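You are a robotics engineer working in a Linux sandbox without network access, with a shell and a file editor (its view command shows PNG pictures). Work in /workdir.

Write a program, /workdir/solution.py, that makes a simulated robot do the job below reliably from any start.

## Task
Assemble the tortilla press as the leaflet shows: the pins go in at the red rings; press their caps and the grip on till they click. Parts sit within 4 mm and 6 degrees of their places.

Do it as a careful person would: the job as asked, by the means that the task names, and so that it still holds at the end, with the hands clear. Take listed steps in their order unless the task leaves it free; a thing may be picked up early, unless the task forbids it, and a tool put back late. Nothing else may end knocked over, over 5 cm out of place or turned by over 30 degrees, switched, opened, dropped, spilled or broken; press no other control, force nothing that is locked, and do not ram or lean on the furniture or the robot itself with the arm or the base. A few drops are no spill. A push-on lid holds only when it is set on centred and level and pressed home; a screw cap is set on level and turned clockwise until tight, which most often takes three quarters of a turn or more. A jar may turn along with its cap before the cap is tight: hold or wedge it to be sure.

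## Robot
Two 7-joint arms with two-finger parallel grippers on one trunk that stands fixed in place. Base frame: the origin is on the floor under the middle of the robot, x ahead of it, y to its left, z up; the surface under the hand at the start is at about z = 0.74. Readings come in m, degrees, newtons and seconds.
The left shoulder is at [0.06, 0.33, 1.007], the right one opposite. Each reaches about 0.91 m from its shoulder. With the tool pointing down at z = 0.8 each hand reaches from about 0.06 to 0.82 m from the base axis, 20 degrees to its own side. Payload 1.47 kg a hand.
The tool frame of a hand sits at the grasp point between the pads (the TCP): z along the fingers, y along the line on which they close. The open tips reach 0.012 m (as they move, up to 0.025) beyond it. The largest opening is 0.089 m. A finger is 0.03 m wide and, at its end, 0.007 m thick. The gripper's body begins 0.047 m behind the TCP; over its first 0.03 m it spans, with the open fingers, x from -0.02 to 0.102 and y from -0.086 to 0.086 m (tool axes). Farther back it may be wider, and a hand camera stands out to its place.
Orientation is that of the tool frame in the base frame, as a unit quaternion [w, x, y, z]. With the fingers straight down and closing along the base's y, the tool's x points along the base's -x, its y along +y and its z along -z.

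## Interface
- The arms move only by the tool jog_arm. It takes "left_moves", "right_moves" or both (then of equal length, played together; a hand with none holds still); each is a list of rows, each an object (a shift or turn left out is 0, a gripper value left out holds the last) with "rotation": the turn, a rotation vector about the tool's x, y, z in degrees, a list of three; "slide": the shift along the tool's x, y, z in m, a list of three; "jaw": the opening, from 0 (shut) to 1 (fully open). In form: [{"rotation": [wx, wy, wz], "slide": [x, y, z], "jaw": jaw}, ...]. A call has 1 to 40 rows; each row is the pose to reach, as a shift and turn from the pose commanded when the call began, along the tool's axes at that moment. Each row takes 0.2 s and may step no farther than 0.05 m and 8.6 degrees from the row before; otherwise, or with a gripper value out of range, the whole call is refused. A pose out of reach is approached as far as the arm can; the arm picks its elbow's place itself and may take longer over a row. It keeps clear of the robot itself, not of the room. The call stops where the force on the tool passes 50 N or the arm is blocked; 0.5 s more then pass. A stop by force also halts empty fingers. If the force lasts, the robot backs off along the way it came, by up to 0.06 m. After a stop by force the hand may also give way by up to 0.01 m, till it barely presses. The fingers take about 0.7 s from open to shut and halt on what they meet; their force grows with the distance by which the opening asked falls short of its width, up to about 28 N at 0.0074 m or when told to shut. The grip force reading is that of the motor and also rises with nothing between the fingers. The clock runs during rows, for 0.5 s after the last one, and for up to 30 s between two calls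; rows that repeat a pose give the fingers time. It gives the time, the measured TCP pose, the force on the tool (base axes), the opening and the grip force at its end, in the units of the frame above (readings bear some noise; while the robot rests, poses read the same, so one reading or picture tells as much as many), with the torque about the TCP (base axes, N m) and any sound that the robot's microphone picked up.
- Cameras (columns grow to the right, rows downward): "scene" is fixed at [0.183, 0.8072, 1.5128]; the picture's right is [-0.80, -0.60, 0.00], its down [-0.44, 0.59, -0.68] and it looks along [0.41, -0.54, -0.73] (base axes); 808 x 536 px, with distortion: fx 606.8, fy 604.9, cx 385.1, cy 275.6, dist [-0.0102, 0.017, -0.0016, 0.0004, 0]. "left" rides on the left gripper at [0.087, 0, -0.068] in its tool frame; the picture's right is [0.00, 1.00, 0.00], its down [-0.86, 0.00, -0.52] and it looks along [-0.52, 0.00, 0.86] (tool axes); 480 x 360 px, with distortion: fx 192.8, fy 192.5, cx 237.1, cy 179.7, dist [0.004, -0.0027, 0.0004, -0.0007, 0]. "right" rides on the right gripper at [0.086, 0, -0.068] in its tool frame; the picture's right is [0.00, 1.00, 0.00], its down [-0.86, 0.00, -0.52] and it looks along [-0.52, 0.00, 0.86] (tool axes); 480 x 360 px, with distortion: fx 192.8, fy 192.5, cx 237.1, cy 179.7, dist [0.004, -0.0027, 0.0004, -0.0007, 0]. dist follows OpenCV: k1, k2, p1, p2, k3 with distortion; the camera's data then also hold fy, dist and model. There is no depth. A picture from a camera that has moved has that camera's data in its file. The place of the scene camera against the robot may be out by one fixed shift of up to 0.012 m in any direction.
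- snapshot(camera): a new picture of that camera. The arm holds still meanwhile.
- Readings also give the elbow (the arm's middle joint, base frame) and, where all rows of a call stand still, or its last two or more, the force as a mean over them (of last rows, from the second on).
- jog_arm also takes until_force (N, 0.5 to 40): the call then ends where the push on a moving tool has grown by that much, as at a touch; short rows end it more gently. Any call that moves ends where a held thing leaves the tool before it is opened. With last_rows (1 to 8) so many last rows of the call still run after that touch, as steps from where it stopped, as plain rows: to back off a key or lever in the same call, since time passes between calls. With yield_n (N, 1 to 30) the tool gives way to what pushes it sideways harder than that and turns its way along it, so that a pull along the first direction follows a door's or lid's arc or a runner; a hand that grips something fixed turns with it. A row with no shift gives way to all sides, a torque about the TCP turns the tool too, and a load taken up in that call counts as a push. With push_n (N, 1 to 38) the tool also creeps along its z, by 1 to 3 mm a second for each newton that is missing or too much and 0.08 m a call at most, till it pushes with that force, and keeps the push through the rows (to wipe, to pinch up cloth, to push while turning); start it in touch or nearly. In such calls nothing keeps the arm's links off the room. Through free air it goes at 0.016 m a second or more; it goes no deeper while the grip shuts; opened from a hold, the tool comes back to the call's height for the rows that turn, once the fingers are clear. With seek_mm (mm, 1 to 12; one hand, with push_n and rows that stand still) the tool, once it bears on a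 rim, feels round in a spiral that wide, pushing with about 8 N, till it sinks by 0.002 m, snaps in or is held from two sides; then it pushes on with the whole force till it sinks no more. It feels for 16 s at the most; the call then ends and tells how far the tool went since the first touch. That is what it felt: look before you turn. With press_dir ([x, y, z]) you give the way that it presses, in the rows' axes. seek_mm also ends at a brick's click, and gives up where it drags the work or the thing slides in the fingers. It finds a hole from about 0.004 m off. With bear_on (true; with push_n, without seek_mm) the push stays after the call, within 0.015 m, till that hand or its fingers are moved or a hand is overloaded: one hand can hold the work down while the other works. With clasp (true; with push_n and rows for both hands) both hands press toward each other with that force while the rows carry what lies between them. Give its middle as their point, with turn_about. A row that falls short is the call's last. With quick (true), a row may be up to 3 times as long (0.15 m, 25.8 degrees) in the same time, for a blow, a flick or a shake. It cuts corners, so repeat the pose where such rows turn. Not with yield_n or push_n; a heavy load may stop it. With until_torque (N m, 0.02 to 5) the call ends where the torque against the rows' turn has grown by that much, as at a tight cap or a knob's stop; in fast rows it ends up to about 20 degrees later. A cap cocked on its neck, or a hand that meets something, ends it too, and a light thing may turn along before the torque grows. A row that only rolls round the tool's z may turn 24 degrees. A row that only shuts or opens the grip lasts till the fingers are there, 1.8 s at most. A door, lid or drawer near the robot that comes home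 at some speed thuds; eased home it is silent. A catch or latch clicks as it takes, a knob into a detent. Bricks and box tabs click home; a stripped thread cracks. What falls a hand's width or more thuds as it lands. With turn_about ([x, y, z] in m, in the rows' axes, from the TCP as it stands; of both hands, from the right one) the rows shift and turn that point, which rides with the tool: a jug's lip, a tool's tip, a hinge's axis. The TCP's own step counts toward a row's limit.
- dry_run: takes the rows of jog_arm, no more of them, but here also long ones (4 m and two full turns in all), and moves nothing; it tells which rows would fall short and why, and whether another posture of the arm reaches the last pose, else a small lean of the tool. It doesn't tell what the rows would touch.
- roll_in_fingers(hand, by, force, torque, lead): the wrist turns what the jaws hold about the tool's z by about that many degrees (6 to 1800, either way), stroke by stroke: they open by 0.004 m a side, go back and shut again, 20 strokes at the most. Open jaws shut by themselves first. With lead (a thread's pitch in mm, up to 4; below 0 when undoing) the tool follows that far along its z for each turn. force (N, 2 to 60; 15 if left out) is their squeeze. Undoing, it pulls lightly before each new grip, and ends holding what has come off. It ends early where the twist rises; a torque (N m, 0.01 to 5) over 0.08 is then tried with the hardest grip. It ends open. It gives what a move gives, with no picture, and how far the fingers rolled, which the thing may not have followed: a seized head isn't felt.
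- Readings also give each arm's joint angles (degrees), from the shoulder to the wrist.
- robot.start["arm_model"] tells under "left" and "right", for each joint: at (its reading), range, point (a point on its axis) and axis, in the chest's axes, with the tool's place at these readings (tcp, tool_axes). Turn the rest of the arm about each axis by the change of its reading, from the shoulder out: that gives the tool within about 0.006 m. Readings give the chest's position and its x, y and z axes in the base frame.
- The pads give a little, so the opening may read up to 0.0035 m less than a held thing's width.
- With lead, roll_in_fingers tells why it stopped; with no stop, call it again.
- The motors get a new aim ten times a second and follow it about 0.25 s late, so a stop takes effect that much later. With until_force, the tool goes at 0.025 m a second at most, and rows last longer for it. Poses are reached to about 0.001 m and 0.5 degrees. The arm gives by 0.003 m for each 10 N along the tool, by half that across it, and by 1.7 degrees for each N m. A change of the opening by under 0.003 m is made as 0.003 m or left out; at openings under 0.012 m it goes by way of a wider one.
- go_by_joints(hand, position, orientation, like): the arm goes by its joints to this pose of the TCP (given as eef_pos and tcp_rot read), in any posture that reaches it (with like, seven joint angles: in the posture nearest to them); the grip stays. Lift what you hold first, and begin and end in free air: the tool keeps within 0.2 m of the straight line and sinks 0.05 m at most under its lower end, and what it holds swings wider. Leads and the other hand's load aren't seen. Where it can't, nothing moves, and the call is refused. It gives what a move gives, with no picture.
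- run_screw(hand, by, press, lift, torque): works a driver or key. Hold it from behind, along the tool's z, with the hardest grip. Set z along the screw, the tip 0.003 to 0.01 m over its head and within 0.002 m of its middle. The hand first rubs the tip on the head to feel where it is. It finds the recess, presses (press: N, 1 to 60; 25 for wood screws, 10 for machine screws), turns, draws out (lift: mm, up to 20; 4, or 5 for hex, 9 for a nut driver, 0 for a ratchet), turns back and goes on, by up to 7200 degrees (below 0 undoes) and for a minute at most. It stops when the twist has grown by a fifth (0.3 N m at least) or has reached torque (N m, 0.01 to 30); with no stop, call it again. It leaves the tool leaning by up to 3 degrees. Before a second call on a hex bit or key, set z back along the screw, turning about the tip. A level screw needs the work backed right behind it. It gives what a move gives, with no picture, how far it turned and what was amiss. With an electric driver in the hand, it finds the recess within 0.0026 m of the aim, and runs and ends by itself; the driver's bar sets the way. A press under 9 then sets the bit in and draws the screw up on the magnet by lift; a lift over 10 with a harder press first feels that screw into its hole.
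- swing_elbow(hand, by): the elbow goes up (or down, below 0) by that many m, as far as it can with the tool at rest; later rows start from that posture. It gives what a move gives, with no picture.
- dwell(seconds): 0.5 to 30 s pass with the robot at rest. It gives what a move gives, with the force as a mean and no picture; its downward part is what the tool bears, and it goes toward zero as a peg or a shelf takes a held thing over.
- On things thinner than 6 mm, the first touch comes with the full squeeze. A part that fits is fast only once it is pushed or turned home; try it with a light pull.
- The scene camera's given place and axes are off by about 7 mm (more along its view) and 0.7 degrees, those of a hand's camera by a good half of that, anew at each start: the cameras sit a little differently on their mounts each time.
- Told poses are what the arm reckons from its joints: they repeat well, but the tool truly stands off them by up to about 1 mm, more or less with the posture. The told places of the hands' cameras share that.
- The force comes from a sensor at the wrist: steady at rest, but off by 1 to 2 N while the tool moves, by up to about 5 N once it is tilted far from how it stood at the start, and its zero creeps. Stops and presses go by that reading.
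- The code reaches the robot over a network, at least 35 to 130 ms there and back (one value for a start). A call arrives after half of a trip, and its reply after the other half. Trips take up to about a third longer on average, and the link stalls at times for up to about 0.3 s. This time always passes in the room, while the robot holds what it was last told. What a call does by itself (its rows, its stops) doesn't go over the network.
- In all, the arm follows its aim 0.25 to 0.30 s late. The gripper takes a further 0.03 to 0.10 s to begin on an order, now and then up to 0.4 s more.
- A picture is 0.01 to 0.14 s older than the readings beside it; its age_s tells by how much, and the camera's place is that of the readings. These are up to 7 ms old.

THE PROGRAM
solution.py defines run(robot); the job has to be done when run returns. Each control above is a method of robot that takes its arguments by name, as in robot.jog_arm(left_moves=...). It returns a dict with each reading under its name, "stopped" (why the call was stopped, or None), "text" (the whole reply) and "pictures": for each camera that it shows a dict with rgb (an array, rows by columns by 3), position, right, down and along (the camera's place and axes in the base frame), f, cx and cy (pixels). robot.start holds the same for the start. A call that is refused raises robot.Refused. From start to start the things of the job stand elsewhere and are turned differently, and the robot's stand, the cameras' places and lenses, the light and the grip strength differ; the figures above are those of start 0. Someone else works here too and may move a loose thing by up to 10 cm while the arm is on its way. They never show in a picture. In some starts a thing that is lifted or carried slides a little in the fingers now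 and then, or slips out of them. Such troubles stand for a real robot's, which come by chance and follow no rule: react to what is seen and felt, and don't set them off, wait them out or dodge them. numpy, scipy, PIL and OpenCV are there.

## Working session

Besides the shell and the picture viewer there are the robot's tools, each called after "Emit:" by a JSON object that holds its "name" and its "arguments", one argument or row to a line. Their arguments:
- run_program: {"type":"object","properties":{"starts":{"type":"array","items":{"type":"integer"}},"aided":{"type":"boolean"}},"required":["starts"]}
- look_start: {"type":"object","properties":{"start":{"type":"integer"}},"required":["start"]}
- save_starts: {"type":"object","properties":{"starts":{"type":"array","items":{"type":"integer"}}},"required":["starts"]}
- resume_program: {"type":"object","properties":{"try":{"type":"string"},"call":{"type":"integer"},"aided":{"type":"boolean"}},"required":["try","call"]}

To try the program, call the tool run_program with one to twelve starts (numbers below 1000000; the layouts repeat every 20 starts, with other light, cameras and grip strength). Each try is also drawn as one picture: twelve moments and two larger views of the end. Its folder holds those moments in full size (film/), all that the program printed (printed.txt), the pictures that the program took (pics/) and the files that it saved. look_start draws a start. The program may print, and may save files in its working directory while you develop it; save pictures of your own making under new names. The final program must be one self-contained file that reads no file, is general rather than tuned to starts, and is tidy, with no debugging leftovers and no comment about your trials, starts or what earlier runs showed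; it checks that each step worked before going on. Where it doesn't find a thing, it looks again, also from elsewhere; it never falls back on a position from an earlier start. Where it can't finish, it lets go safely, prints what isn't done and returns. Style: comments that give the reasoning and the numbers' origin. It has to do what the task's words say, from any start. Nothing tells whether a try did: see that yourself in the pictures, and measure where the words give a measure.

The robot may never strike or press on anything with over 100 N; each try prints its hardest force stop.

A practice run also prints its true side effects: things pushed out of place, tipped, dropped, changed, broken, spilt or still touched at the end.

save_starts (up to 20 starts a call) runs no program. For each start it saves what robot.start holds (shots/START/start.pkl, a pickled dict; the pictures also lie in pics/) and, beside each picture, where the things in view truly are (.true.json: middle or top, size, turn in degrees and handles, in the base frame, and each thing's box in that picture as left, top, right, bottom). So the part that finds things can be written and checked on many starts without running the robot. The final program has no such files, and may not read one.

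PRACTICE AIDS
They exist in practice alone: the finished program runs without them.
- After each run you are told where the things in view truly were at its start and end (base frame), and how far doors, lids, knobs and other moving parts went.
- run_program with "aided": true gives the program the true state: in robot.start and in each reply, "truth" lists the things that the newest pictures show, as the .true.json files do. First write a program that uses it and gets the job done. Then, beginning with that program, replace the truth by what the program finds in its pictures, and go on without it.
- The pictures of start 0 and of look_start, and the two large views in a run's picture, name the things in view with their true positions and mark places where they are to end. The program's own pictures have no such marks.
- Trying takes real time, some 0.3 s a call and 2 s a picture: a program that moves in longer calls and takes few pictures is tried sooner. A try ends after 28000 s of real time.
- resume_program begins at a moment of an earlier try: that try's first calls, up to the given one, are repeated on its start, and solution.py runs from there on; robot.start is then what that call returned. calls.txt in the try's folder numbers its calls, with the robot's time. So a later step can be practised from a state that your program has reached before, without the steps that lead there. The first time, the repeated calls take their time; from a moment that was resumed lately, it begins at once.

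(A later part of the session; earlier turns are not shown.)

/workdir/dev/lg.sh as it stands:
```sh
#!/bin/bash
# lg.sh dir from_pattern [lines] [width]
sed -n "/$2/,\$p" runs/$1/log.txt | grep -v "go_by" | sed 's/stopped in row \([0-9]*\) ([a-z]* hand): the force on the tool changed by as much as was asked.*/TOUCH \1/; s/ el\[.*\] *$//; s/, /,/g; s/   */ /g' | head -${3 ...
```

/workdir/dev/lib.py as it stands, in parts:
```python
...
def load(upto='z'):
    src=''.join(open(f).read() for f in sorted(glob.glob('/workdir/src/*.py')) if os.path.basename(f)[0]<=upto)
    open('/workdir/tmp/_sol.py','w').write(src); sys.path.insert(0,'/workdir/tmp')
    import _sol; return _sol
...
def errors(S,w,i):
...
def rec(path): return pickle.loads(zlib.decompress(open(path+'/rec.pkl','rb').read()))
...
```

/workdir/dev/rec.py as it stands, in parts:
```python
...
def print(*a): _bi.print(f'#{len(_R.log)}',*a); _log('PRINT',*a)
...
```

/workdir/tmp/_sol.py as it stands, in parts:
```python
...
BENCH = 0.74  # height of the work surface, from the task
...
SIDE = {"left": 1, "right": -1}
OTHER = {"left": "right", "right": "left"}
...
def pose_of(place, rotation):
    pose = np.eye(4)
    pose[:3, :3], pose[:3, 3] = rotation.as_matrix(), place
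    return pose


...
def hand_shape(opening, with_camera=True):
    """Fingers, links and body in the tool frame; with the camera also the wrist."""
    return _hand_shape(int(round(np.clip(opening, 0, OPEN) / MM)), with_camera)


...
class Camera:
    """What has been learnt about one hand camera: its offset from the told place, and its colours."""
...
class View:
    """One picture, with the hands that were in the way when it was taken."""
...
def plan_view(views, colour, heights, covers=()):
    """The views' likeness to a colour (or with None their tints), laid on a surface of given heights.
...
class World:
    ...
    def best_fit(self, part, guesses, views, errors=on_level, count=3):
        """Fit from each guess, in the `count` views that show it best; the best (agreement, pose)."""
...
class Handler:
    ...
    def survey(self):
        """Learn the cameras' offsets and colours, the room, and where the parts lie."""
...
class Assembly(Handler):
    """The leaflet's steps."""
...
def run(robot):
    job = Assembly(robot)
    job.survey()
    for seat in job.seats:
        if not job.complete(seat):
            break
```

View /workdir/tmp/b.png

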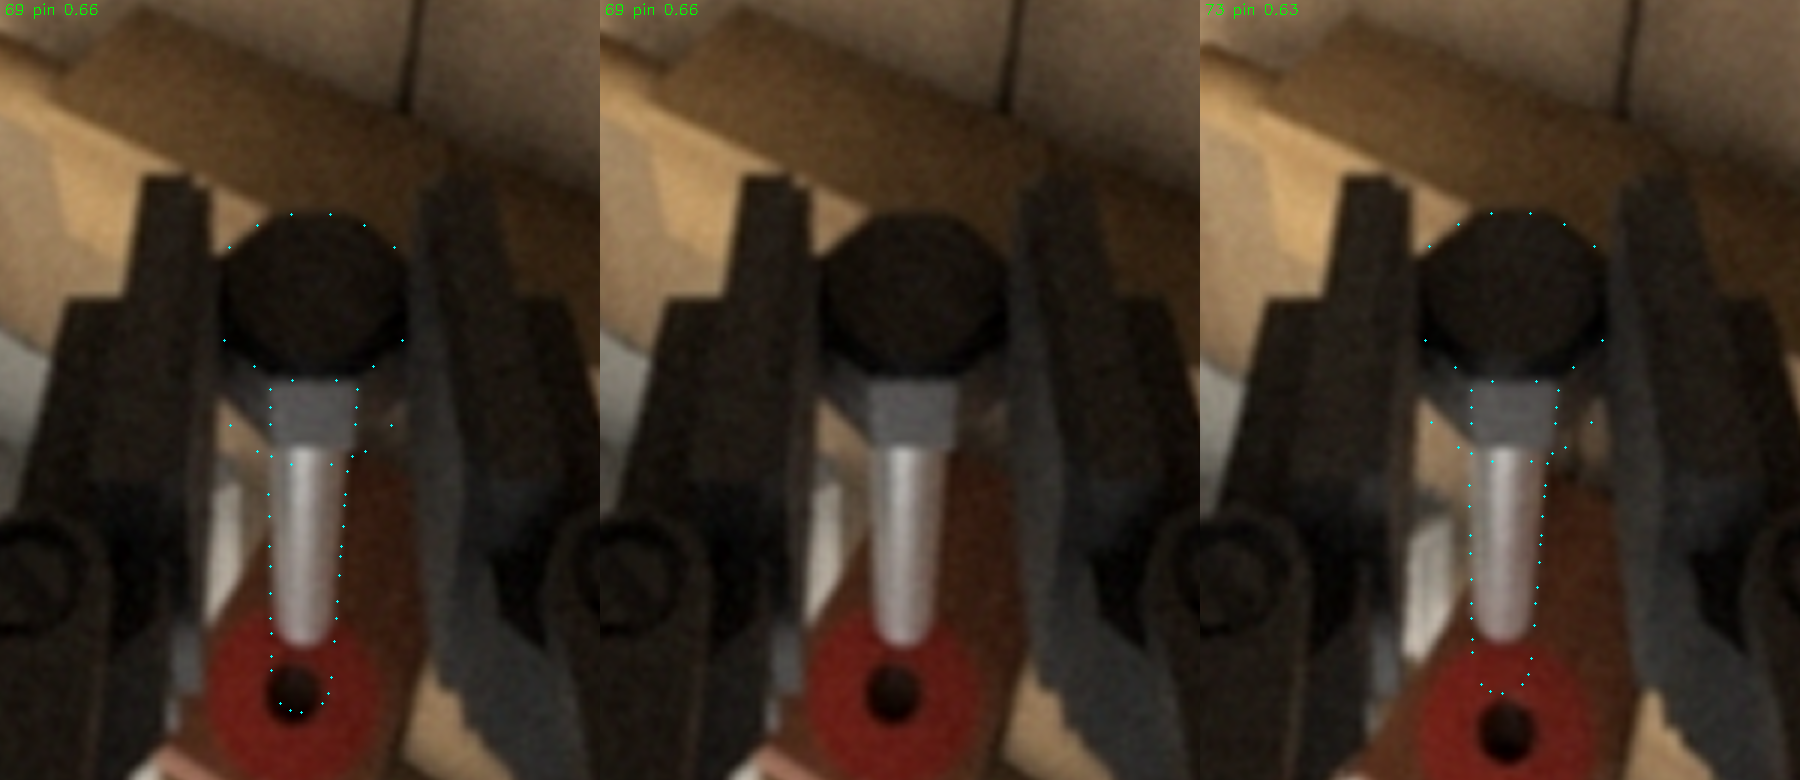

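```bash
cd /workdir && dev/lg.sh 010_start20 "^STEP grip" 200 140 | grep -v "dry\|fit base" | awk '/PRESS/{p=1} {if(p|| $0 !~ /jog/) print}' | head -85
```

```text
STEP grip
 FIND_MOUTH grip
 # 407 snap left
 fit grip 0.34 [-7.7,0.2,-0.0] [0.0,-0.0,0.4]
PRINT grip: the grip is not where it was
 FIND_MOUTH grip
 # 408 snap left
 fit grip 0.34 [-7.9,0.3,-0.0] [0.0,-0.0,0.3]
PRINT grip: the grip is not where it was
 FIND_MOUTH grip
 # 409 snap left
 fit grip 0.47 [-0.5,0.3,-0.1] [0.0,-0.0,0.4]
 shade (0.2544822096824646,np.float64(1.0))
 PLAN grip right [667.4,-1.6,772.5] -155/15 -> [610.0,-45.4,772.6] -90/15 stage
 PICK grip
 # 417 snap right
 fit grip 0.63 [0.7,-0.9,0.1] [0.0,-0.0,-0.4]
 LAY_DOWN grip
 # 424 snap right
 fit grip 0.50 [0.1,-0.3,0.5] [0.0,0.7,0.0]
 fit grip 0.52 [0.1,-0.3,-0.7] [0.0,3.7,0.0]
 PLAN grip left [610.0,-34.1,774.6] 90/15 -> [724.5,217.9,852.2] -174/15 final
 PICK grip
 # 435 snap left
 fit grip 0.65 [-0.1,-0.1,-0.1] [0.0,0.0,-0.0]
 # 444 snap right
 fit lever 0.67 [0.2,-0.4,-0.1] [-0.1,0.1,-0.7]
 fit lever 0.78 [-3.0,-1.1,-2.8] [-1.4,1.6,0.6]
 sight [41.5,11.3,1.8]
 PRESS [41.5,11.3,1.8]
 # 445 snap left
 fit grip 0.49 [-0.4,0.0,1.1] [0.0,0.1,-0.0]
 fit grip 0.47 [0.4,-0.0,3.4] [0.0,-3.8,-0.0]
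 line_up [-0.0,0.0,-0.0]
 # 446 t1004 jog 4.0 L [766.6,226.4,852.0] -173/14 w24.8 F[-0.8,0.2,1.0] TOUCH 4
 short 42.8
 BACK_UP [42.8,8.3,0.4]
 # 448 t1012 jog R [482.5,160.2,932.4] -27/40 w0.0 F[0.18,-1.43,-1.41]
 # 449 t1014 jog R [453.6,183.7,916.3] -1/41 w0.0 F[0.2,-1.5,-1.46]
 # 450 t1018 jog 10.0 R [453.5,183.2,843.5] -1/41 w0.0 F[0.14,-1.59,-1.24] 
 # 451 t1020 jog 4.0 R [477.8,187.3,842.4] -1/41 w0.0 F[0.05,-1.48,-1.37] 
 # 452 t1022 jog 4.0 L [766.6,224.7,852.2] -173/13 w24.8 F[-1.2,0.5,2.4] TOUCH 4
 short 42.5
 # 453 t1023 jog L [763.6,223.6,852.3] -172/13 w24.8 F[0.53,0.01,2.63] R [477.8,187.3,842.4] -1/41 w0.0 F[0.1,-1.62,-1.49] 
 # 454 t1025 jog L [760.7,222.9,852.2] -172/13 w24.8 F[0.81,0.12,2.58] R [477.8,187.3,842.4] -1/41 w0.0 F[0.11,-1.6,-1.5] 
 # 455 t1026 jog L [757.8,222.7,852.7] -172/13 w24.8 F[0.24,-0.14,2.11] R [477.8,187.3,842.4] -1/41 w0.0 F[0.1,-1.59,-1.52] 
 # 456 t1027 jog L [754.7,223.1,852.4] -172/13 w24.8 F[0.51,-0.28,2.63] R [477.8,187.3,842.4] -1/41 w0.0 F[0.08,-1.57,-1.57] 
 # 457 t1029 jog L [753.0,223.9,852.8] -172/14 w24.8 F[5.92,0.53,1.07] R [477.4,187.4,842.2] -1/41 w0.0 F[-0.95,-1.48,-1.48] 
 # 458 t1030 jog L [752.7,224.8,853.0] -172/14 w24.8 F[11.66,1.37,-0.67] R [477.5,188.1,841.7] -1/41 w0.0 F[-5.94,-4.61,-0.3] 
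 # 459 t1031 jog L [752.2,226.0,855.4] -172/15 w24.8 F[16.92,2.48,-0.48] R [477.5,188.5,841.3] -1/41 w0.0 F[-10.72,-6.71,0.24] 
 # 460 t1033 jog L [753.0,226.2,853.1] -172/13 w24.8 F[2.16,0.21,-0.53] R [475.9,188.7,841.5] -1/41 w0.0 F[0.23,-1.66,-1.43] 
 # 461 t1034 jog 10.0 L [757.3,226.2,854.6] -172/13 w24.8 F[-0.73,-0.28,-0.34] 
 # 462 t1036 jog 4.0 L [758.1,227.4,852.4] -172/13 w24.8 F[-0.6,-0.4,0.2] TOUCH 4
 short 34.4
 # 463 t1037 jog L [754.2,226.6,852.4] -172/13 w24.8 F[-0.94,-0.25,0.4] R [475.9,188.7,841.5] -1/41 w0.0 F[0.21,-1.65,-1.42] 
 # 464 t1038 jog L [752.4,227.1,852.7] -172/14 w24.8 F[2.23,0.24,-0.49] R [476.0,188.7,841.5] -1/41 w0.0 F[0.2,-1.66,-1.43] 
 # 465 t1040 jog L [752.2,227.0,854.6] -172/14 w24.8 F[6.67,0.96,-0.59] R [476.0,188.7,841.4] -1/41 w0.0 F[0.2,-1.68,-1.48] 
 # 466 t1041 jog L [751.5,227.5,855.8] -172/14 w24.8 F[12.19,0.8,-0.87] R [476.6,189.1,841.0] -1/41 w0.0 F[-3.34,-3.14,-0.78] 
 # 467 t1042 jog L [750.1,227.6,858.2] -172/15 w24.8 F[14.83,0.83,-0.57] R [475.6,190.0,840.6] -1/41 w0.0 F[-6.94,-3.91,-0.82] 
 # 468 t1044 jog L [749.6,227.8,860.2] -172/15 w24.8 F[20.74,0.96,0.63] R [475.8,190.0,840.1] -0/41 w0.0 F[-12.41,-7.77,1.02] 
 # 469 t1046 jog L [750.6,227.6,859.4] -173/13 w24.8 F[0.39,-0.17,-0.61] R [474.1,190.0,839.9] -1/41 w0.0 F[0.26,-1.65,-1.28] 
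 # 470 t1047 jog 10.0 L [755.6,227.5,859.7] -173/13 w24.8 F[-0.8,-0.61,-0.36] 
 # 471 t1048 jog 4.0 L [755.1,230.6,852.6] -173/13 w24.8 F[-1.3,-0.1,0.2] TOUCH 4
 short 31.8
 # 472 t1050 jog L [751.9,230.0,852.5] -173/13 w24.8 F[-1.07,-0.59,0.02] R [474.0,190.0,840.0] -1/41 w0.0 F[0.28,-1.59,-1.23] 
 # 473 t1051 jog L [750.0,229.7,852.6] -173/14 w24.8 F[1.77,-0.58,-0.54] R [474.1,190.0,840.0] -1/41 w0.0 F[0.28,-1.59,-1.21] 
 # 474 t1052 jog L [749.6,230.1,854.6] -173/14 w24.8 F[8.64,-0.16,-0.59] R [474.2,190.1,839.9] -1/41 w0.0 F[0.29,-1.55,-1.19] 
 # 475 t1054 jog L [748.9,230.2,856.9] -173/15 w24.8 F[12.56,0.44,-0.71] R [474.8,190.8,839.2] -1/41 w0.0 F[-2.36,-2.99,-0.75] 
 # 476 t1055 jog L [747.3,230.4,858.2] -173/15 w24.8 F[15.87,0.83,-0.19] R [473.4,191.9,838.5] -1/41 w0.0 F[-6.93,-3.6,-1.1] 
 # 477 t1057 jog L [748.2,229.8,857.6] -172/13 w24.8 F[0.99,-0.42,-0.47] R [471.8,192.0,838.5] -1/41 w0.0 F[0.34,-1.58,-1.32] 
 # 478 t1058 jog 10.0 L [752.8,230.6,857.4] -173/13 w24.8 F[-0.79,-0.32,-0.47] 
 # 479 t1059 jog 4.0 L [752.6,230.8,852.3] -173/13 w24.8 F[-0.6,-1.0,0.4] TOUCH 4
 short 29.4
 # 480 t1061 jog L [750.4,229.9,852.4] -173/13 w24.8 F[-0.68,-0.5,-0.17] R [471.7,192.0,838.5] -1/41 w0.0 F[0.38,-1.54,-1.35] 
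 # 481 t1062 jog L [748.1,229.5,852.6] -173/14 w24.8 F[1.96,-0.26,-0.62] R [471.8,192.0,838.5] -1/41 w0.0 F[0.37,-1.56,-1.38] 
 # 482 t1063 jog L [747.8,229.8,854.4] -172/14 w24.8 F[7.21,-0.18,-0.62] R [471.9,192.0,838.5] -1/41 w0.0 F[0.38,-1.59,-1.35] 
 # 483 t1065 jog L [747.2,230.3,857.0] -172/14 w24.8 F[11.75,0.25,-0.43] R [472.7,192.4,837.6] -1/41 w0.0 F[-2.66,-2.91,-0.75] 
 # 484 t1066 jog L [745.4,230.5,858.7] -172/15 w24.8 F[15.72,0.35,-0.51] R [471.4,193.4,837.0] -1/41 w0.0 F[-6.64,-4.17,-0.73] 
 # 485 t1068 jog L [744.9,230.5,861.5] -172/15 w24.8 F[21.0,0.76,0.08] R [471.5,193.5,836.3] -1/41 w0.0 F[-11.46,-6.71,0.28] 
 # 486 t1069 jog L [742.5,230.4,862.8] -172/15 w24.8 F[22.58,0.68,0.99] R [471.4,194.3,835.6] -0/41 w0.0 F[-14.89,-8.23,0.55] 
 # 487 t1070 jog L [738.5,229.4,861.9] -172/15 w24.8 F[19.57,0.34,0.92] R [471.9,195.2,835.2] -0/41 w0.0 F[-18.73,-8.92,0.75] 
 # 488 t1072 jog L [736.7,228.8,862.8] -172/15 w24.8 F[21.25,0.37,1.48] R [472.0,195.4,835.1] -0/41 w0.0 F[-21.98,-11.25,2.19] 
 # 489 t1073 jog L [733.7,228.7,863.7] -172/16 w24.8 F[22.69,0.18,1.57] R [472.2,195.3,835.0] -0/40 w0.0 F[-24.04,-12.57,2.87] 
 # 490 t1075 jog L [731.1,227.9,863.9] -172/16 w24.8 F[22.59,0.06,1.84] R [472.4,195.9,835.0] -0/40 w0.0 F[-27.25,-13.99,3.99] 
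 # 491 t1076 jog L [728.2,227.4,864.4] -172/16 w24.8 F[22.48,0.19,1.89] R [472.7,196.0,835.0] -0/40 w0.0 F[-27.87,-14.41,4.16] 
```

```bash
cd /workdir && python dev/show.py runs/010_start20 1.9 2 407 409 444 445
```

```text
(no output)
```

View /workdir/tmp/a.png

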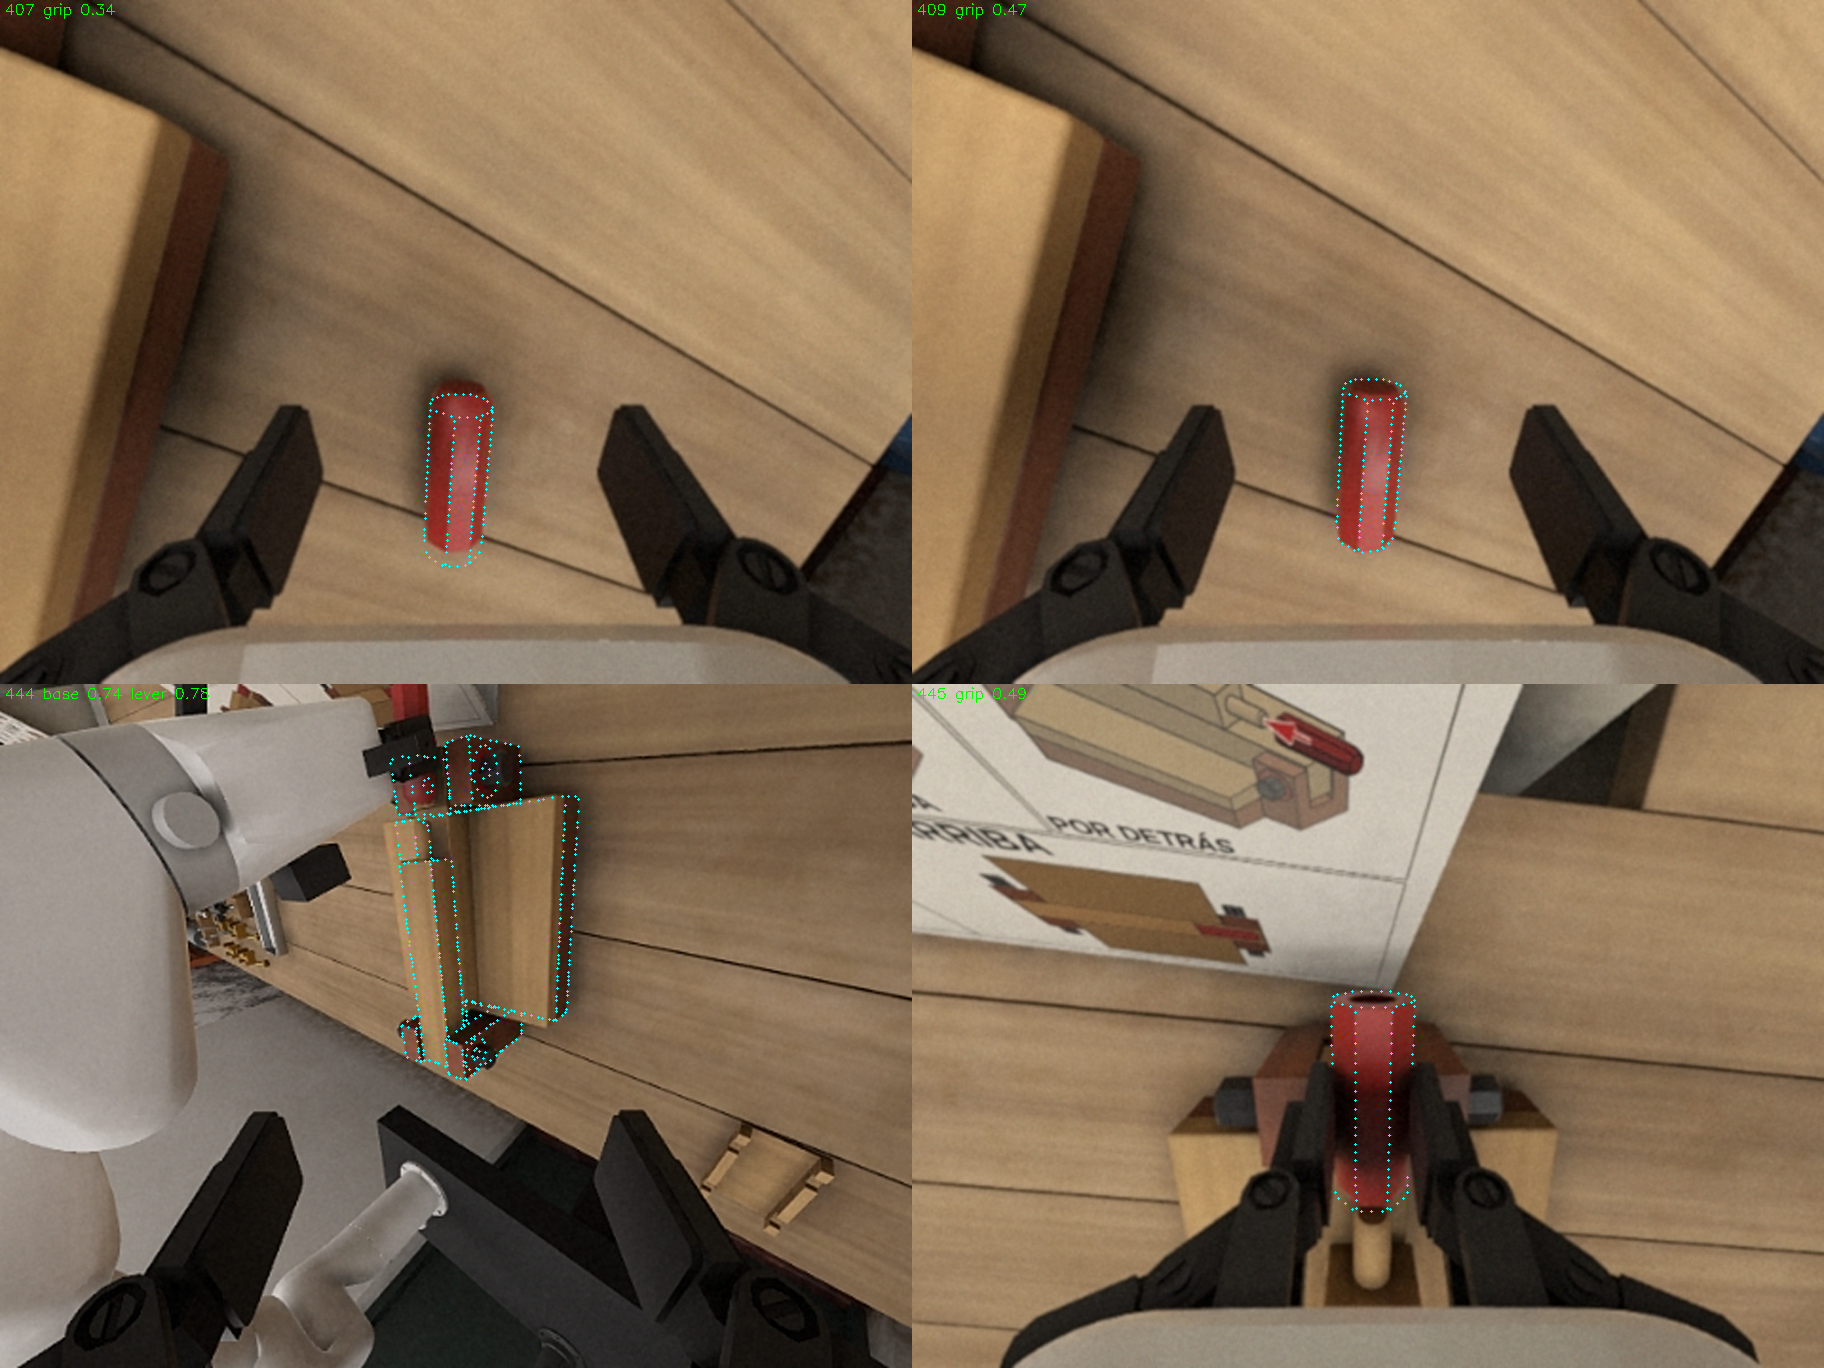

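```bash
cd /workdir && grep -B7 "met something" runs/010_start26/log.txt | grep -v dry | sed 's/ el\[.*\] / /; s/, /,/g' | cut -c1-190; grep -A22 "^STEP grip" runs/010_start26/log.txt | grep "snap\|fit\|shade\|PRINT"; grep "shade" runs/010_start*/log.txt | sed 's/runs.010_start//; s/.log.txt: *shade//; s/np.float64//; s/\([0-9]\.[0-9][0-9]\)[0-9]*/\1/' | tr '\n' ' '; echo; grep -B30 -m1 "cap was not" runs/010_start30/log.txt | grep "snap\|fit\|PRINT\|PICK\|LOC"
```

```text
  # 160 t341 jog 10.0  R [399.9,-520.3,999.8] -130/0 w25.2 F[0.46,-0.18,0.15] 
  # 161 t343 go_by_joints   R [400.2,-520.4,1000.0] -130/0 w25.2 F[0.5,-0.5,0.2] 
  # 163 t349 jog   L [530.2,-51.6,889.7] 30/15 w29.6 F[-0.45,-0.25,-0.63] 
  # 164 t353 jog 10.0  L [529.0,-51.9,814.6] 30/15 w29.6 F[-0.54,-0.15,-0.67] 
  # 165 snap left
      fit cap 0.41 [1.9,-1.7,-0.1] [0.0,0.0,-4.5]
  # 166 t355 jog 10.0  L [537.5,-47.5,788.2] 25/15 w29.6 F[-0.7,-0.1,-0.6] stopped in row 4 (left hand): the force on the tool changed by as much as was asked; the commanded pose now lies on
PRINT lid's pin's cap: the left hand met something on its way
--
 PLAN cap left [541.6,-45.0,770.6] 23/15 -> [745.7,218.2,814.7] -88/21 final
 PICK cap
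  # 175 t378 jog   L [531.2,-48.7,891.1] 24/15 w29.6 F[-0.5,-0.03,-0.64] 
  # 176 t382 jog 10.0  L [530.9,-49.7,813.9] 24/15 w29.6 F[-0.56,-0.13,-0.6] 
  # 177 snap left
      fit cap 0.42 [0.3,0.1,-0.2] [-0.0,0.0,1.5]
  # 178 t385 jog 10.0  L [538.6,-47.2,783.0] 25/15 w29.6 F[-0.9,0.0,-0.6] stopped in row 4 (left hand): the force on the tool changed by as much as was asked; the commanded pose now lies on 
PRINT lid's pin's cap: the left hand met something on its way
  # 425 snap right
      fit grip 0.43 [-0.6, -0.3, -0.0] [0.0, -0.0, -0.4]
      shade (0.21385447680950165, np.float64(1.0))
  # 430 snap right
      fit grip 0.31 [2.3, -0.3, -0.6] [-0.0, 0.0, 0.4]
  # 436 snap right
      fit grip 0.05 [-2.9, 10.2, -0.1] [-0.0, -0.0, -5.2]
20 (0.02, (1.0)) 20 (1.06, (1.0)) 20 (0.07, (1.0)) 20 (1.17, (1.0)) 20 (0.25, (1.0)) 21 (0.08, (1.0)) 21 (1.49, (1.0)) 23 (0.01, (1.0)) 23 (0.87, (1.0)) 26 (0.04, (1.0)) 26 (1.44, (1.0)) 26 (0.00, (1.0)) 26 (1.32, (1.0)) 26 (0.21, (1.0)) 28 (-0.01, (1.0)) 28 (1.10, (1.0)) 28 (0.00, (1.0)) 28 (1.19, (1.0)) 28 (0.40, (1.0)) 30 (0.11, (1.0)) 30 (1.06, (1.0)) 
  # 141 snap right
      fit cap 0.54 [-1.1, -0.3, -0.1] [0.0, -0.0, 0.3]
  # 147 snap right
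      fit cap 0.54 [0.8, 0.2, -0.4] [0.0, -0.0, -0.5]
 PICK cap
  # 152 snap right
      fit cap 0.34 [-0.1, -0.4, -0.0] [-0.0, -0.0, 0.6]
      fit cap 0.34 [-0.0, 0.0, 0.0] [0.0, 0.0, 87.6]
      fit cap 0.34 [-3.0, 9.6, 0.0] [0.0, -0.0, 27.6]
      fit cap 0.20 [2.6, -5.5, -0.0] [0.0, -0.0, 119.9]
      fit cap 0.31 [2.4, 4.4, 0.0] [-0.0, 0.0, 0.4]
      fit cap 0.16 [-3.2, 6.7, 0.0] [-0.0, 0.0, 81.8]
      fit cap 0.15 [-4.2, -5.9, 0.0] [0.0, -0.0, -2.6]
      fit cap 0.13 [-10.1, 9.9, 0.0] [0.0, -0.0, 149.6]
      fit cap 0.03 [0.8, 9.0, 0.0] [0.0, 0.0, 26.0]
 LOCATE cap
  # 156 snap right
      fit cap 0.71 [0.0, -0.0, -0.0] [0.0, 0.0, -0.4]
PRINT lid's pin's cap: the cap was not where it had been
```

```bash
cd /workdir && grep -B2 "shade (0.40" runs/010_start28/log.txt | head -2; n=$(grep -B2 "shade (0.40" runs/010_start28/log.txt | head -1 | awk '{print $2}'); python dev/show.py runs/010_start26 3 4 165@140,130,340,300 425@140,130,340,300 430@140,130,340,300 430@140,130,340,300r; cp tmp/a.png tmp/b.png;  python dev/show.py runs/010_start28 3 4 $n@140,130,340,300r; cp tmp/a.png tmp/c.png; python dev/show.py runs/010_start30 3 4 152@140,130,340,300 152@140,130,340,300r; python - <<'EOF'
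import cv2,numpy as np
a,b,c=(cv2.imread(f'tmp/{k}.png') for k in 'abc')
cv2.imwrite('tmp/a.png',cv2.resize(np.vstack([b,np.hstack([c[:,:600],a[:,:1800]])]),None,fx=.75,fy=.75,interpolation=cv2.INTER_AREA))
EOF
grep "^ *# 166 \|^ *# 178 " runs/010_start26/log.txt | cut -c100-400
```

```text
  # 292 snap right
      fit grip 0.48 [-0.4, 0.0, 0.0] [0.0, 0.0, 0.5]
ft hand): the force on the tool changed by as much as was asked; the commanded pose now lies on the row's line, as far along as the tool got
t hand): the force on the tool changed by as much as was asked; the commanded pose now lies on the row's line, as far along as the tool got
```

View /workdir/tmp/a.png

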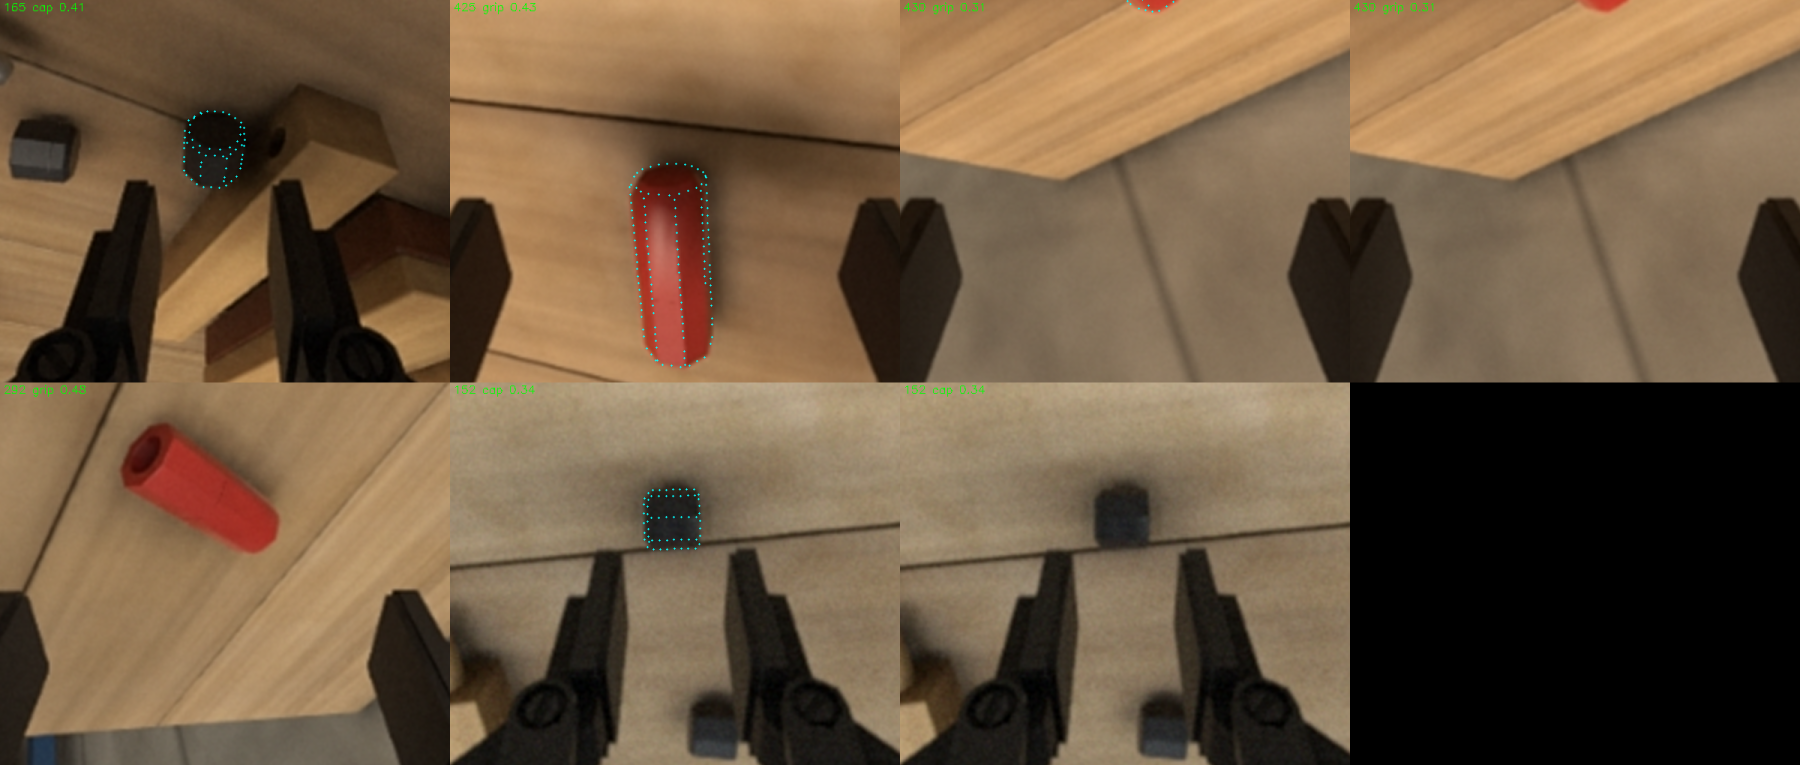

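```bash
cd /workdir && sed -n 95,211p src/a_geometry.py; ls -d runs/*/ | wc -l; ls runs/*/rec.pkl | tr '\n' ' ' | sed 's/runs.//g; s/.rec.pkl//g'; cat dev/t7.py | head -20
```

```text
def box(xs, ys, zs):
    return np.array(list(itertools.product(xs, ys, zs)), float) * MM


def rod(stations, sides, axis=0, at=(0, 0, 0)):
    """A prism or cone along one axis, from (place on the axis, width across flats) pairs."""
    angles = (np.arange(sides) + 0.5) * 2 * np.pi / sides
    ring = np.c_[np.cos(angles), np.sin(angles)] / 2 / np.cos(np.pi / sides)
    corners = np.vstack([np.c_[np.full(sides, place), ring * width] for place, width in stations])
    return (np.roll(corners, axis, axis=1) + at) * MM


class Shape:
    """A union of convex solids, with points along its edges for edge fitting and clearance tests.

    `circles` are holes and painted rings on upright faces: (centre, outward normal, diameter).
    """

    def __init__(self, solids, circles=(), spacing=4 * MM):
        self.solids = solids
        self.corners = np.vstack(solids)
        self.low, self.high = self.corners.min(0), self.corners.max(0)
        hulls = [ConvexHull(solid) for solid in solids]
        planes = [np.unique(hull.equations.round(6), axis=0) for hull in hulls]
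        self.planes = np.vstack(planes)
        self.first_plane = np.cumsum([0] + [len(p) for p in planes[:-1]])
        rows = [row for index, hull in enumerate(hulls) for row in self._edges(hull, index, spacing)]
        for centre, normal, diameter in circles:
            across = np.cross(normal, UP)
            for angle in np.arange(16) * np.pi / 8:
                out = UP * np.cos(angle) + across * np.sin(angle)
                rows.append(np.r_[(centre + out * diameter / 2) * MM, np.cross(normal, out),
                                  normal, normal, 1, diameter * MM * np.pi / 16, -1])
        rows = np.array(rows)
        self.points, self.tangents, self.normal_a, self.normal_b = np.split(rows[:, :12], 4, axis=1)
        self.sharp, self.lengths, self.solid_of = rows[:, 12] > 0, rows[:, 13], rows[:, 14].astype(int)
        # An evenly spread rank for each point, to thin them out in far views (golden ratio steps).
        self.rank = np.arange(len(rows)) * 0.618034 % 1

    @staticmethod
    def _edges(hull, index, spacing):
        for facet, corners in enumerate(hull.simplices):
            for opposite, neighbour in enumerate(hull.neighbors[facet]):
                a, b = hull.equations[facet, :3], hull.equations[neighbour, :3]
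                if neighbour < facet or a @ b > 0.9995:
                    continue
                start, end = hull.points[np.delete(corners, opposite)]
                length = norm(end - start)
                count = max(1, int(length / spacing))
                sharp = a @ b < 0.85  # facets of round parts show only on the outline
                for share in (np.arange(count) + 0.5) / count:
                    yield np.r_[start + share * (end - start), (end - start) / length, a, b, sharp,
                                length / count, index]

    def distance(self, points):
        """Distance of points from the shape, negative inside; beside a corner it errs low."""
        heights = points @ self.planes[:, :3].T + self.planes[:, 3]
        return np.maximum.reduceat(heights, self.first_plane, axis=-1).min(-1)

    def near(self, points, within):
        """Like distance, but only up to `within`, which spares the work for far points."""
        close = ((points > self.low - within) & (points < self.high + within)).all(-1)
        result = np.full(close.shape, within)
        if close.any():
            result[close] = np.minimum(self.distance(points[close]), within)
        return result

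    def hides(self, eye, points, grown=0.0):
        """Whether the line from each point to the eye passes through the shape."""
        height = points @ self.planes[:, :3].T + self.planes[:, 3] - grown
        rate = (eye - points) @ self.planes[:, :3].T
        crossing = -height / np.where(rate == 0, 1e-12, rate)
        enter = np.maximum.reduceat(np.where(rate < 0, crossing, 0), self.first_plane, axis=1)
        leave = np.minimum.reduceat(np.where(rate < 0, 1, crossing), self.first_plane, axis=1)
        return (np.maximum(enter, 0) < np.minimum(leave, 1)).any(1)


def gap(shape, pose, obstacles, within=0.03):
    """The least distance between a shape and (shape, pose) obstacles, counted up to `within`."""
    least = within
    for other, other_pose in obstacles:
        relative = inv(other_pose) @ pose
        corners = carry(relative, shape.corners)
        if (corners.min(0) > other.high + within).any() or (corners.max(0) < other.low - within).any():
            continue
        least = min(least, other.near(np.vstack([corners, carry(relative, shape.points)]), within).min(),
                    shape.near(carry(inv(relative), other.points), within).min())
    return least


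def corner_gaps(shape, poses, obstacles, within=0.01):
    """A quick, hopeful version of gap for many poses at once, from the shape's corners alone."""
    corners = carry(poses, shape.corners)
    low, high = corners.reshape(-1, 3).min(0, initial=9), corners.reshape(-1, 3).max(0, initial=-9)
    least = np.full(poses.shape[:-2], within)
    for other, pose in obstacles:
        span = carry(pose, other.corners)
        if (span.min(0) < high + within).all() and (span.max(0) > low - within).all():
            least = np.minimum(least, other.near(carry(inv(pose), corners), within).min(-1))
    return least


def cheapest(costs, extra, limit=np.inf, slack=0.0):
    """The least sum of a table of costs and a slow `extra(*index) -> (cost, result)`, and its result.

    Once there is a result, entries that could beat it by no more than `slack` are passed over.
    """
    best = limit, None
    for flat in np.argsort(costs, axis=None):
        index = np.unravel_index(flat, costs.shape)
        if costs[index] + slack * (best[1] is not None) >= best[0]:
            break
        cost, result = extra(*index)
        if costs[index] + cost < best[0]:
            best = costs[index] + cost, result
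    return best
33
005_start20 005_start21 005_start22 005_start23 005_start25 005_start26 005_start28 005_start30 005_start32 005_start35 005_start37 005_start39 006_start23 006_start28 007_start23 007_start28 008_start23 008_start28 009_start20 009_start21 009_start23 009_start28 010_start20 010_start21 010_start22 010_start23 010_start25 010_start26 010_start28 010_start30 # offline planning over the recorded surveys
import sys; sys.path.insert(0,'dev')
from lib import *
S=load('h'); globals().update({k:v for k,v in vars(S).items() if not k.startswith('__')})
class R: pass
for i in map(int,sys.argv[1:]):
    s,log=rec(f'runs/005_start{i}'); r=R(); r.start=s; job=Assembly(r); w=job.world
    def tp(s,o): w,x,y,z=s[o+'_tcp_rot']; return pose_of(s[o+'_eef_pos'],Rotation.from_quat([x,y,z,w]))
    views=[]; last=s
    for n,k,rr in log:
        if n=='jog_arm': last=rr
        if n=='snapshot': c=k['camera']; views.append(View(rr['pictures'][c],job.cameras[c],.089,(hand_shape(.089),tp(last,OTHER[c]))))
    job.sweep=lambda:views; t=time.time(); job.survey(); print(i,f'{time.time()-t:.0f}s',errors(S,w,i))
    for p in w.caps+[w.grip]:
        p.pose=min((true_pose(S,p.name,t) for t in truth(i) if t['name']==NAMES[p.name]),key=lambda T:norm(T[:3,3]-p.pose[:3,3]))
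    P=job.planner; t=time.time()
    print('  press effort',[round(float(P.press_effort(w.base.pose,[e])),2) for e in job.presses.values()])
    plan=P.better_station(list(job.presses.values()))
    if plan: print('  drag',plan[0],(plan[3]-w.base.pose)[:2,3].round(3),round(heading((inv(w.base.pose)@plan[3])[:,0])),[round(float(P.press_effort(plan[3],[e])),2) for e in job.presses.values()],f'{time.time()-t:.1f}s'); w.put(w.base,plan[3])
    def d(T): sp,l=spin_and_lean(T); return f'{sp:.0f}/{norm(l):.0f}'
```

```bash
cd /workdir && cat >> dev/lib.py <<'EOF'
def tp(S,s,o): w,x,y,z=s[o+'_tcp_rot']; return S.pose_of(s[o+'_eef_pos'],S.Rotation.from_quat([x,y,z,w]))
def surveyed(S,run):
    """The survey of a recorded run, redone by the present code."""
    cache=f'/workdir/tmp/sv_{run}.pkl'
    if not os.path.exists(cache):
        s,log=rec('/workdir/runs/'+run); shots=[]; last=s
        for n,k,rr in log:
            if n in('jog_arm','go_by_joints') and not isinstance(rr,str): last=rr
            if n=='snapshot' and len(shots)<6: shots.append((k['camera'],rr['pictures'][k['camera']],tp(S,last,S.OTHER[k['camera']])))
        pickle.dump((s,shots),open(cache,'wb'))
    s,shots=pickle.load(open(cache,'rb'))
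    class R: start=s
    job=S.Assembly(R); views=[S.View(p,job.cameras[c],.089,(S.hand_shape(.089),T)) for c,p,T in shots]
    job.sweep=lambda:views; job.locate=lambda p:None; job.survey(); return job,views
EOF
cat > dev/t11.py <<'EOF'
# survey regression
import os; os.environ['OMP_NUM_THREADS']=os.environ['OPENBLAS_NUM_THREADS']='1'
import sys; sys.path.insert(0,'dev')
from lib import *
S=load('h'); cv2.setNumThreads(1)
def one(run):
    i=int(run.split('start')[1]); t=time.time(); job,views=surveyed(S,run); w=job.world
    sc=[w.best_fit(p,[p.pose],views)[0] if p.pose is not None else 0 for p in w.parts]
    e=errors(S,w,i).split(' '); bad=[x for x in e if '!!' in x or 'MISS' in x]
    pickle.dump(dict(poses=[p.pose for p in w.parts+[w.rest]],cams={h:(c.offset,c.wood) for h,c in job.cameras.items()}),open(f'tmp/svres_{run}.pkl','wb'))
    return f'{run} {time.time()-t:.0f}s '+' '.join(f'{x*100:.0f}' for x in sc)+f' room{len(w.room)} '+' '.join(bad)
if __name__=='__main__':
    import multiprocessing as mp
    runs=sorted({os.path.basename(os.path.dirname(f)) for a in sys.argv[1:] for f in glob.glob(f'runs/{a}*/rec.pkl')})
    with mp.Pool(2) as p:
        for r in p.imap(one,runs): print(r,flush=True)
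EOF
time python dev/t11.py 005_start3[2579] 010
```

```text
005_start32 16s 57 76 62 55 62 57 65 62 room3 
005_start35 15s 51 63 76 70 64 62 70 64 room3 
005_start37 15s 62 69 77 57 62 60 65 68 room3 
005_start39 15s 55 72 72 63 53 51 62 56 room3 
010_start20 15s 58 58 76 72 60 56 73 67 room3 
010_start21 14s 62 84 44 62 53 48 56 59 room3 ever:811.0/98!!
010_start22 14s 55 65 76 74 49 48 78 62 room3 rest:9.5/-0!!
010_start23 16s 61 72 0 59 56 51 67 60 room3 lever:MISSING
010_start25 18s 0 0 74 52 56 58 60 57 room3 base:MISSING lid:MISSING
010_start26 14s 65 65 42 63 61 59 58 60 room3 ever:788.5/85!! rest:8.3/-0!!
010_start28 13s 68 67 66 68 63 51 70 69 room3 
010_start30 13s 51 63 60 69 51 44 62 61 room3 rest:7.6/-0!!
real	1m31.138s
user	2m47.336s
sys	0m1.729s
```

```bash
cd /workdir && cat > dev/t12.py <<'EOF'
import sys; sys.path.insert(0,'dev')
from lib import *
S=load('h'); globals().update({k:v for k,v in vars(S).items() if not k.startswith('__')})
rows=[]
for run in sys.argv[1:]:
    s,shots=pickle.load(open(f'tmp/sv_{run}.pkl','rb')); res=pickle.load(open(f'tmp/svres_{run}.pkl','rb')); cams={h:Camera() for h in SIDE}
    for h in SIDE: cams[h].offset,cams[h].wood=res['cams'][h]
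    views=[View(s['pictures'][h],cams[h],.089) for h in SIDE]+[View(p,cams[c],.089,(hand_shape(.089),T)) for c,p,T in shots]
    ims=[]
    for v in views: v.__dict__['tints']=v.tints-v.camera.wood
    t=plan_view(views,None,BENCH+.024)[0]
    for v in views: del v.__dict__['tints']
    tan=plan_view(views,'tan',BENCH+.024)[0]
    for l in (t[...,0]*1200+128,t[...,1]*1200+128,t[...,2]*300+128,tan*255): ims.append(np.clip(l,0,255).astype(np.uint8)[::-1,::-1][20:290,:460])
    rows.append(np.hstack(ims))
cv2.imwrite('tmp/a.png',np.vstack(rows))
EOF
python dev/t12.py 010_start21 010_start23 010_start26 010_start28
```

```text
(no output)
```

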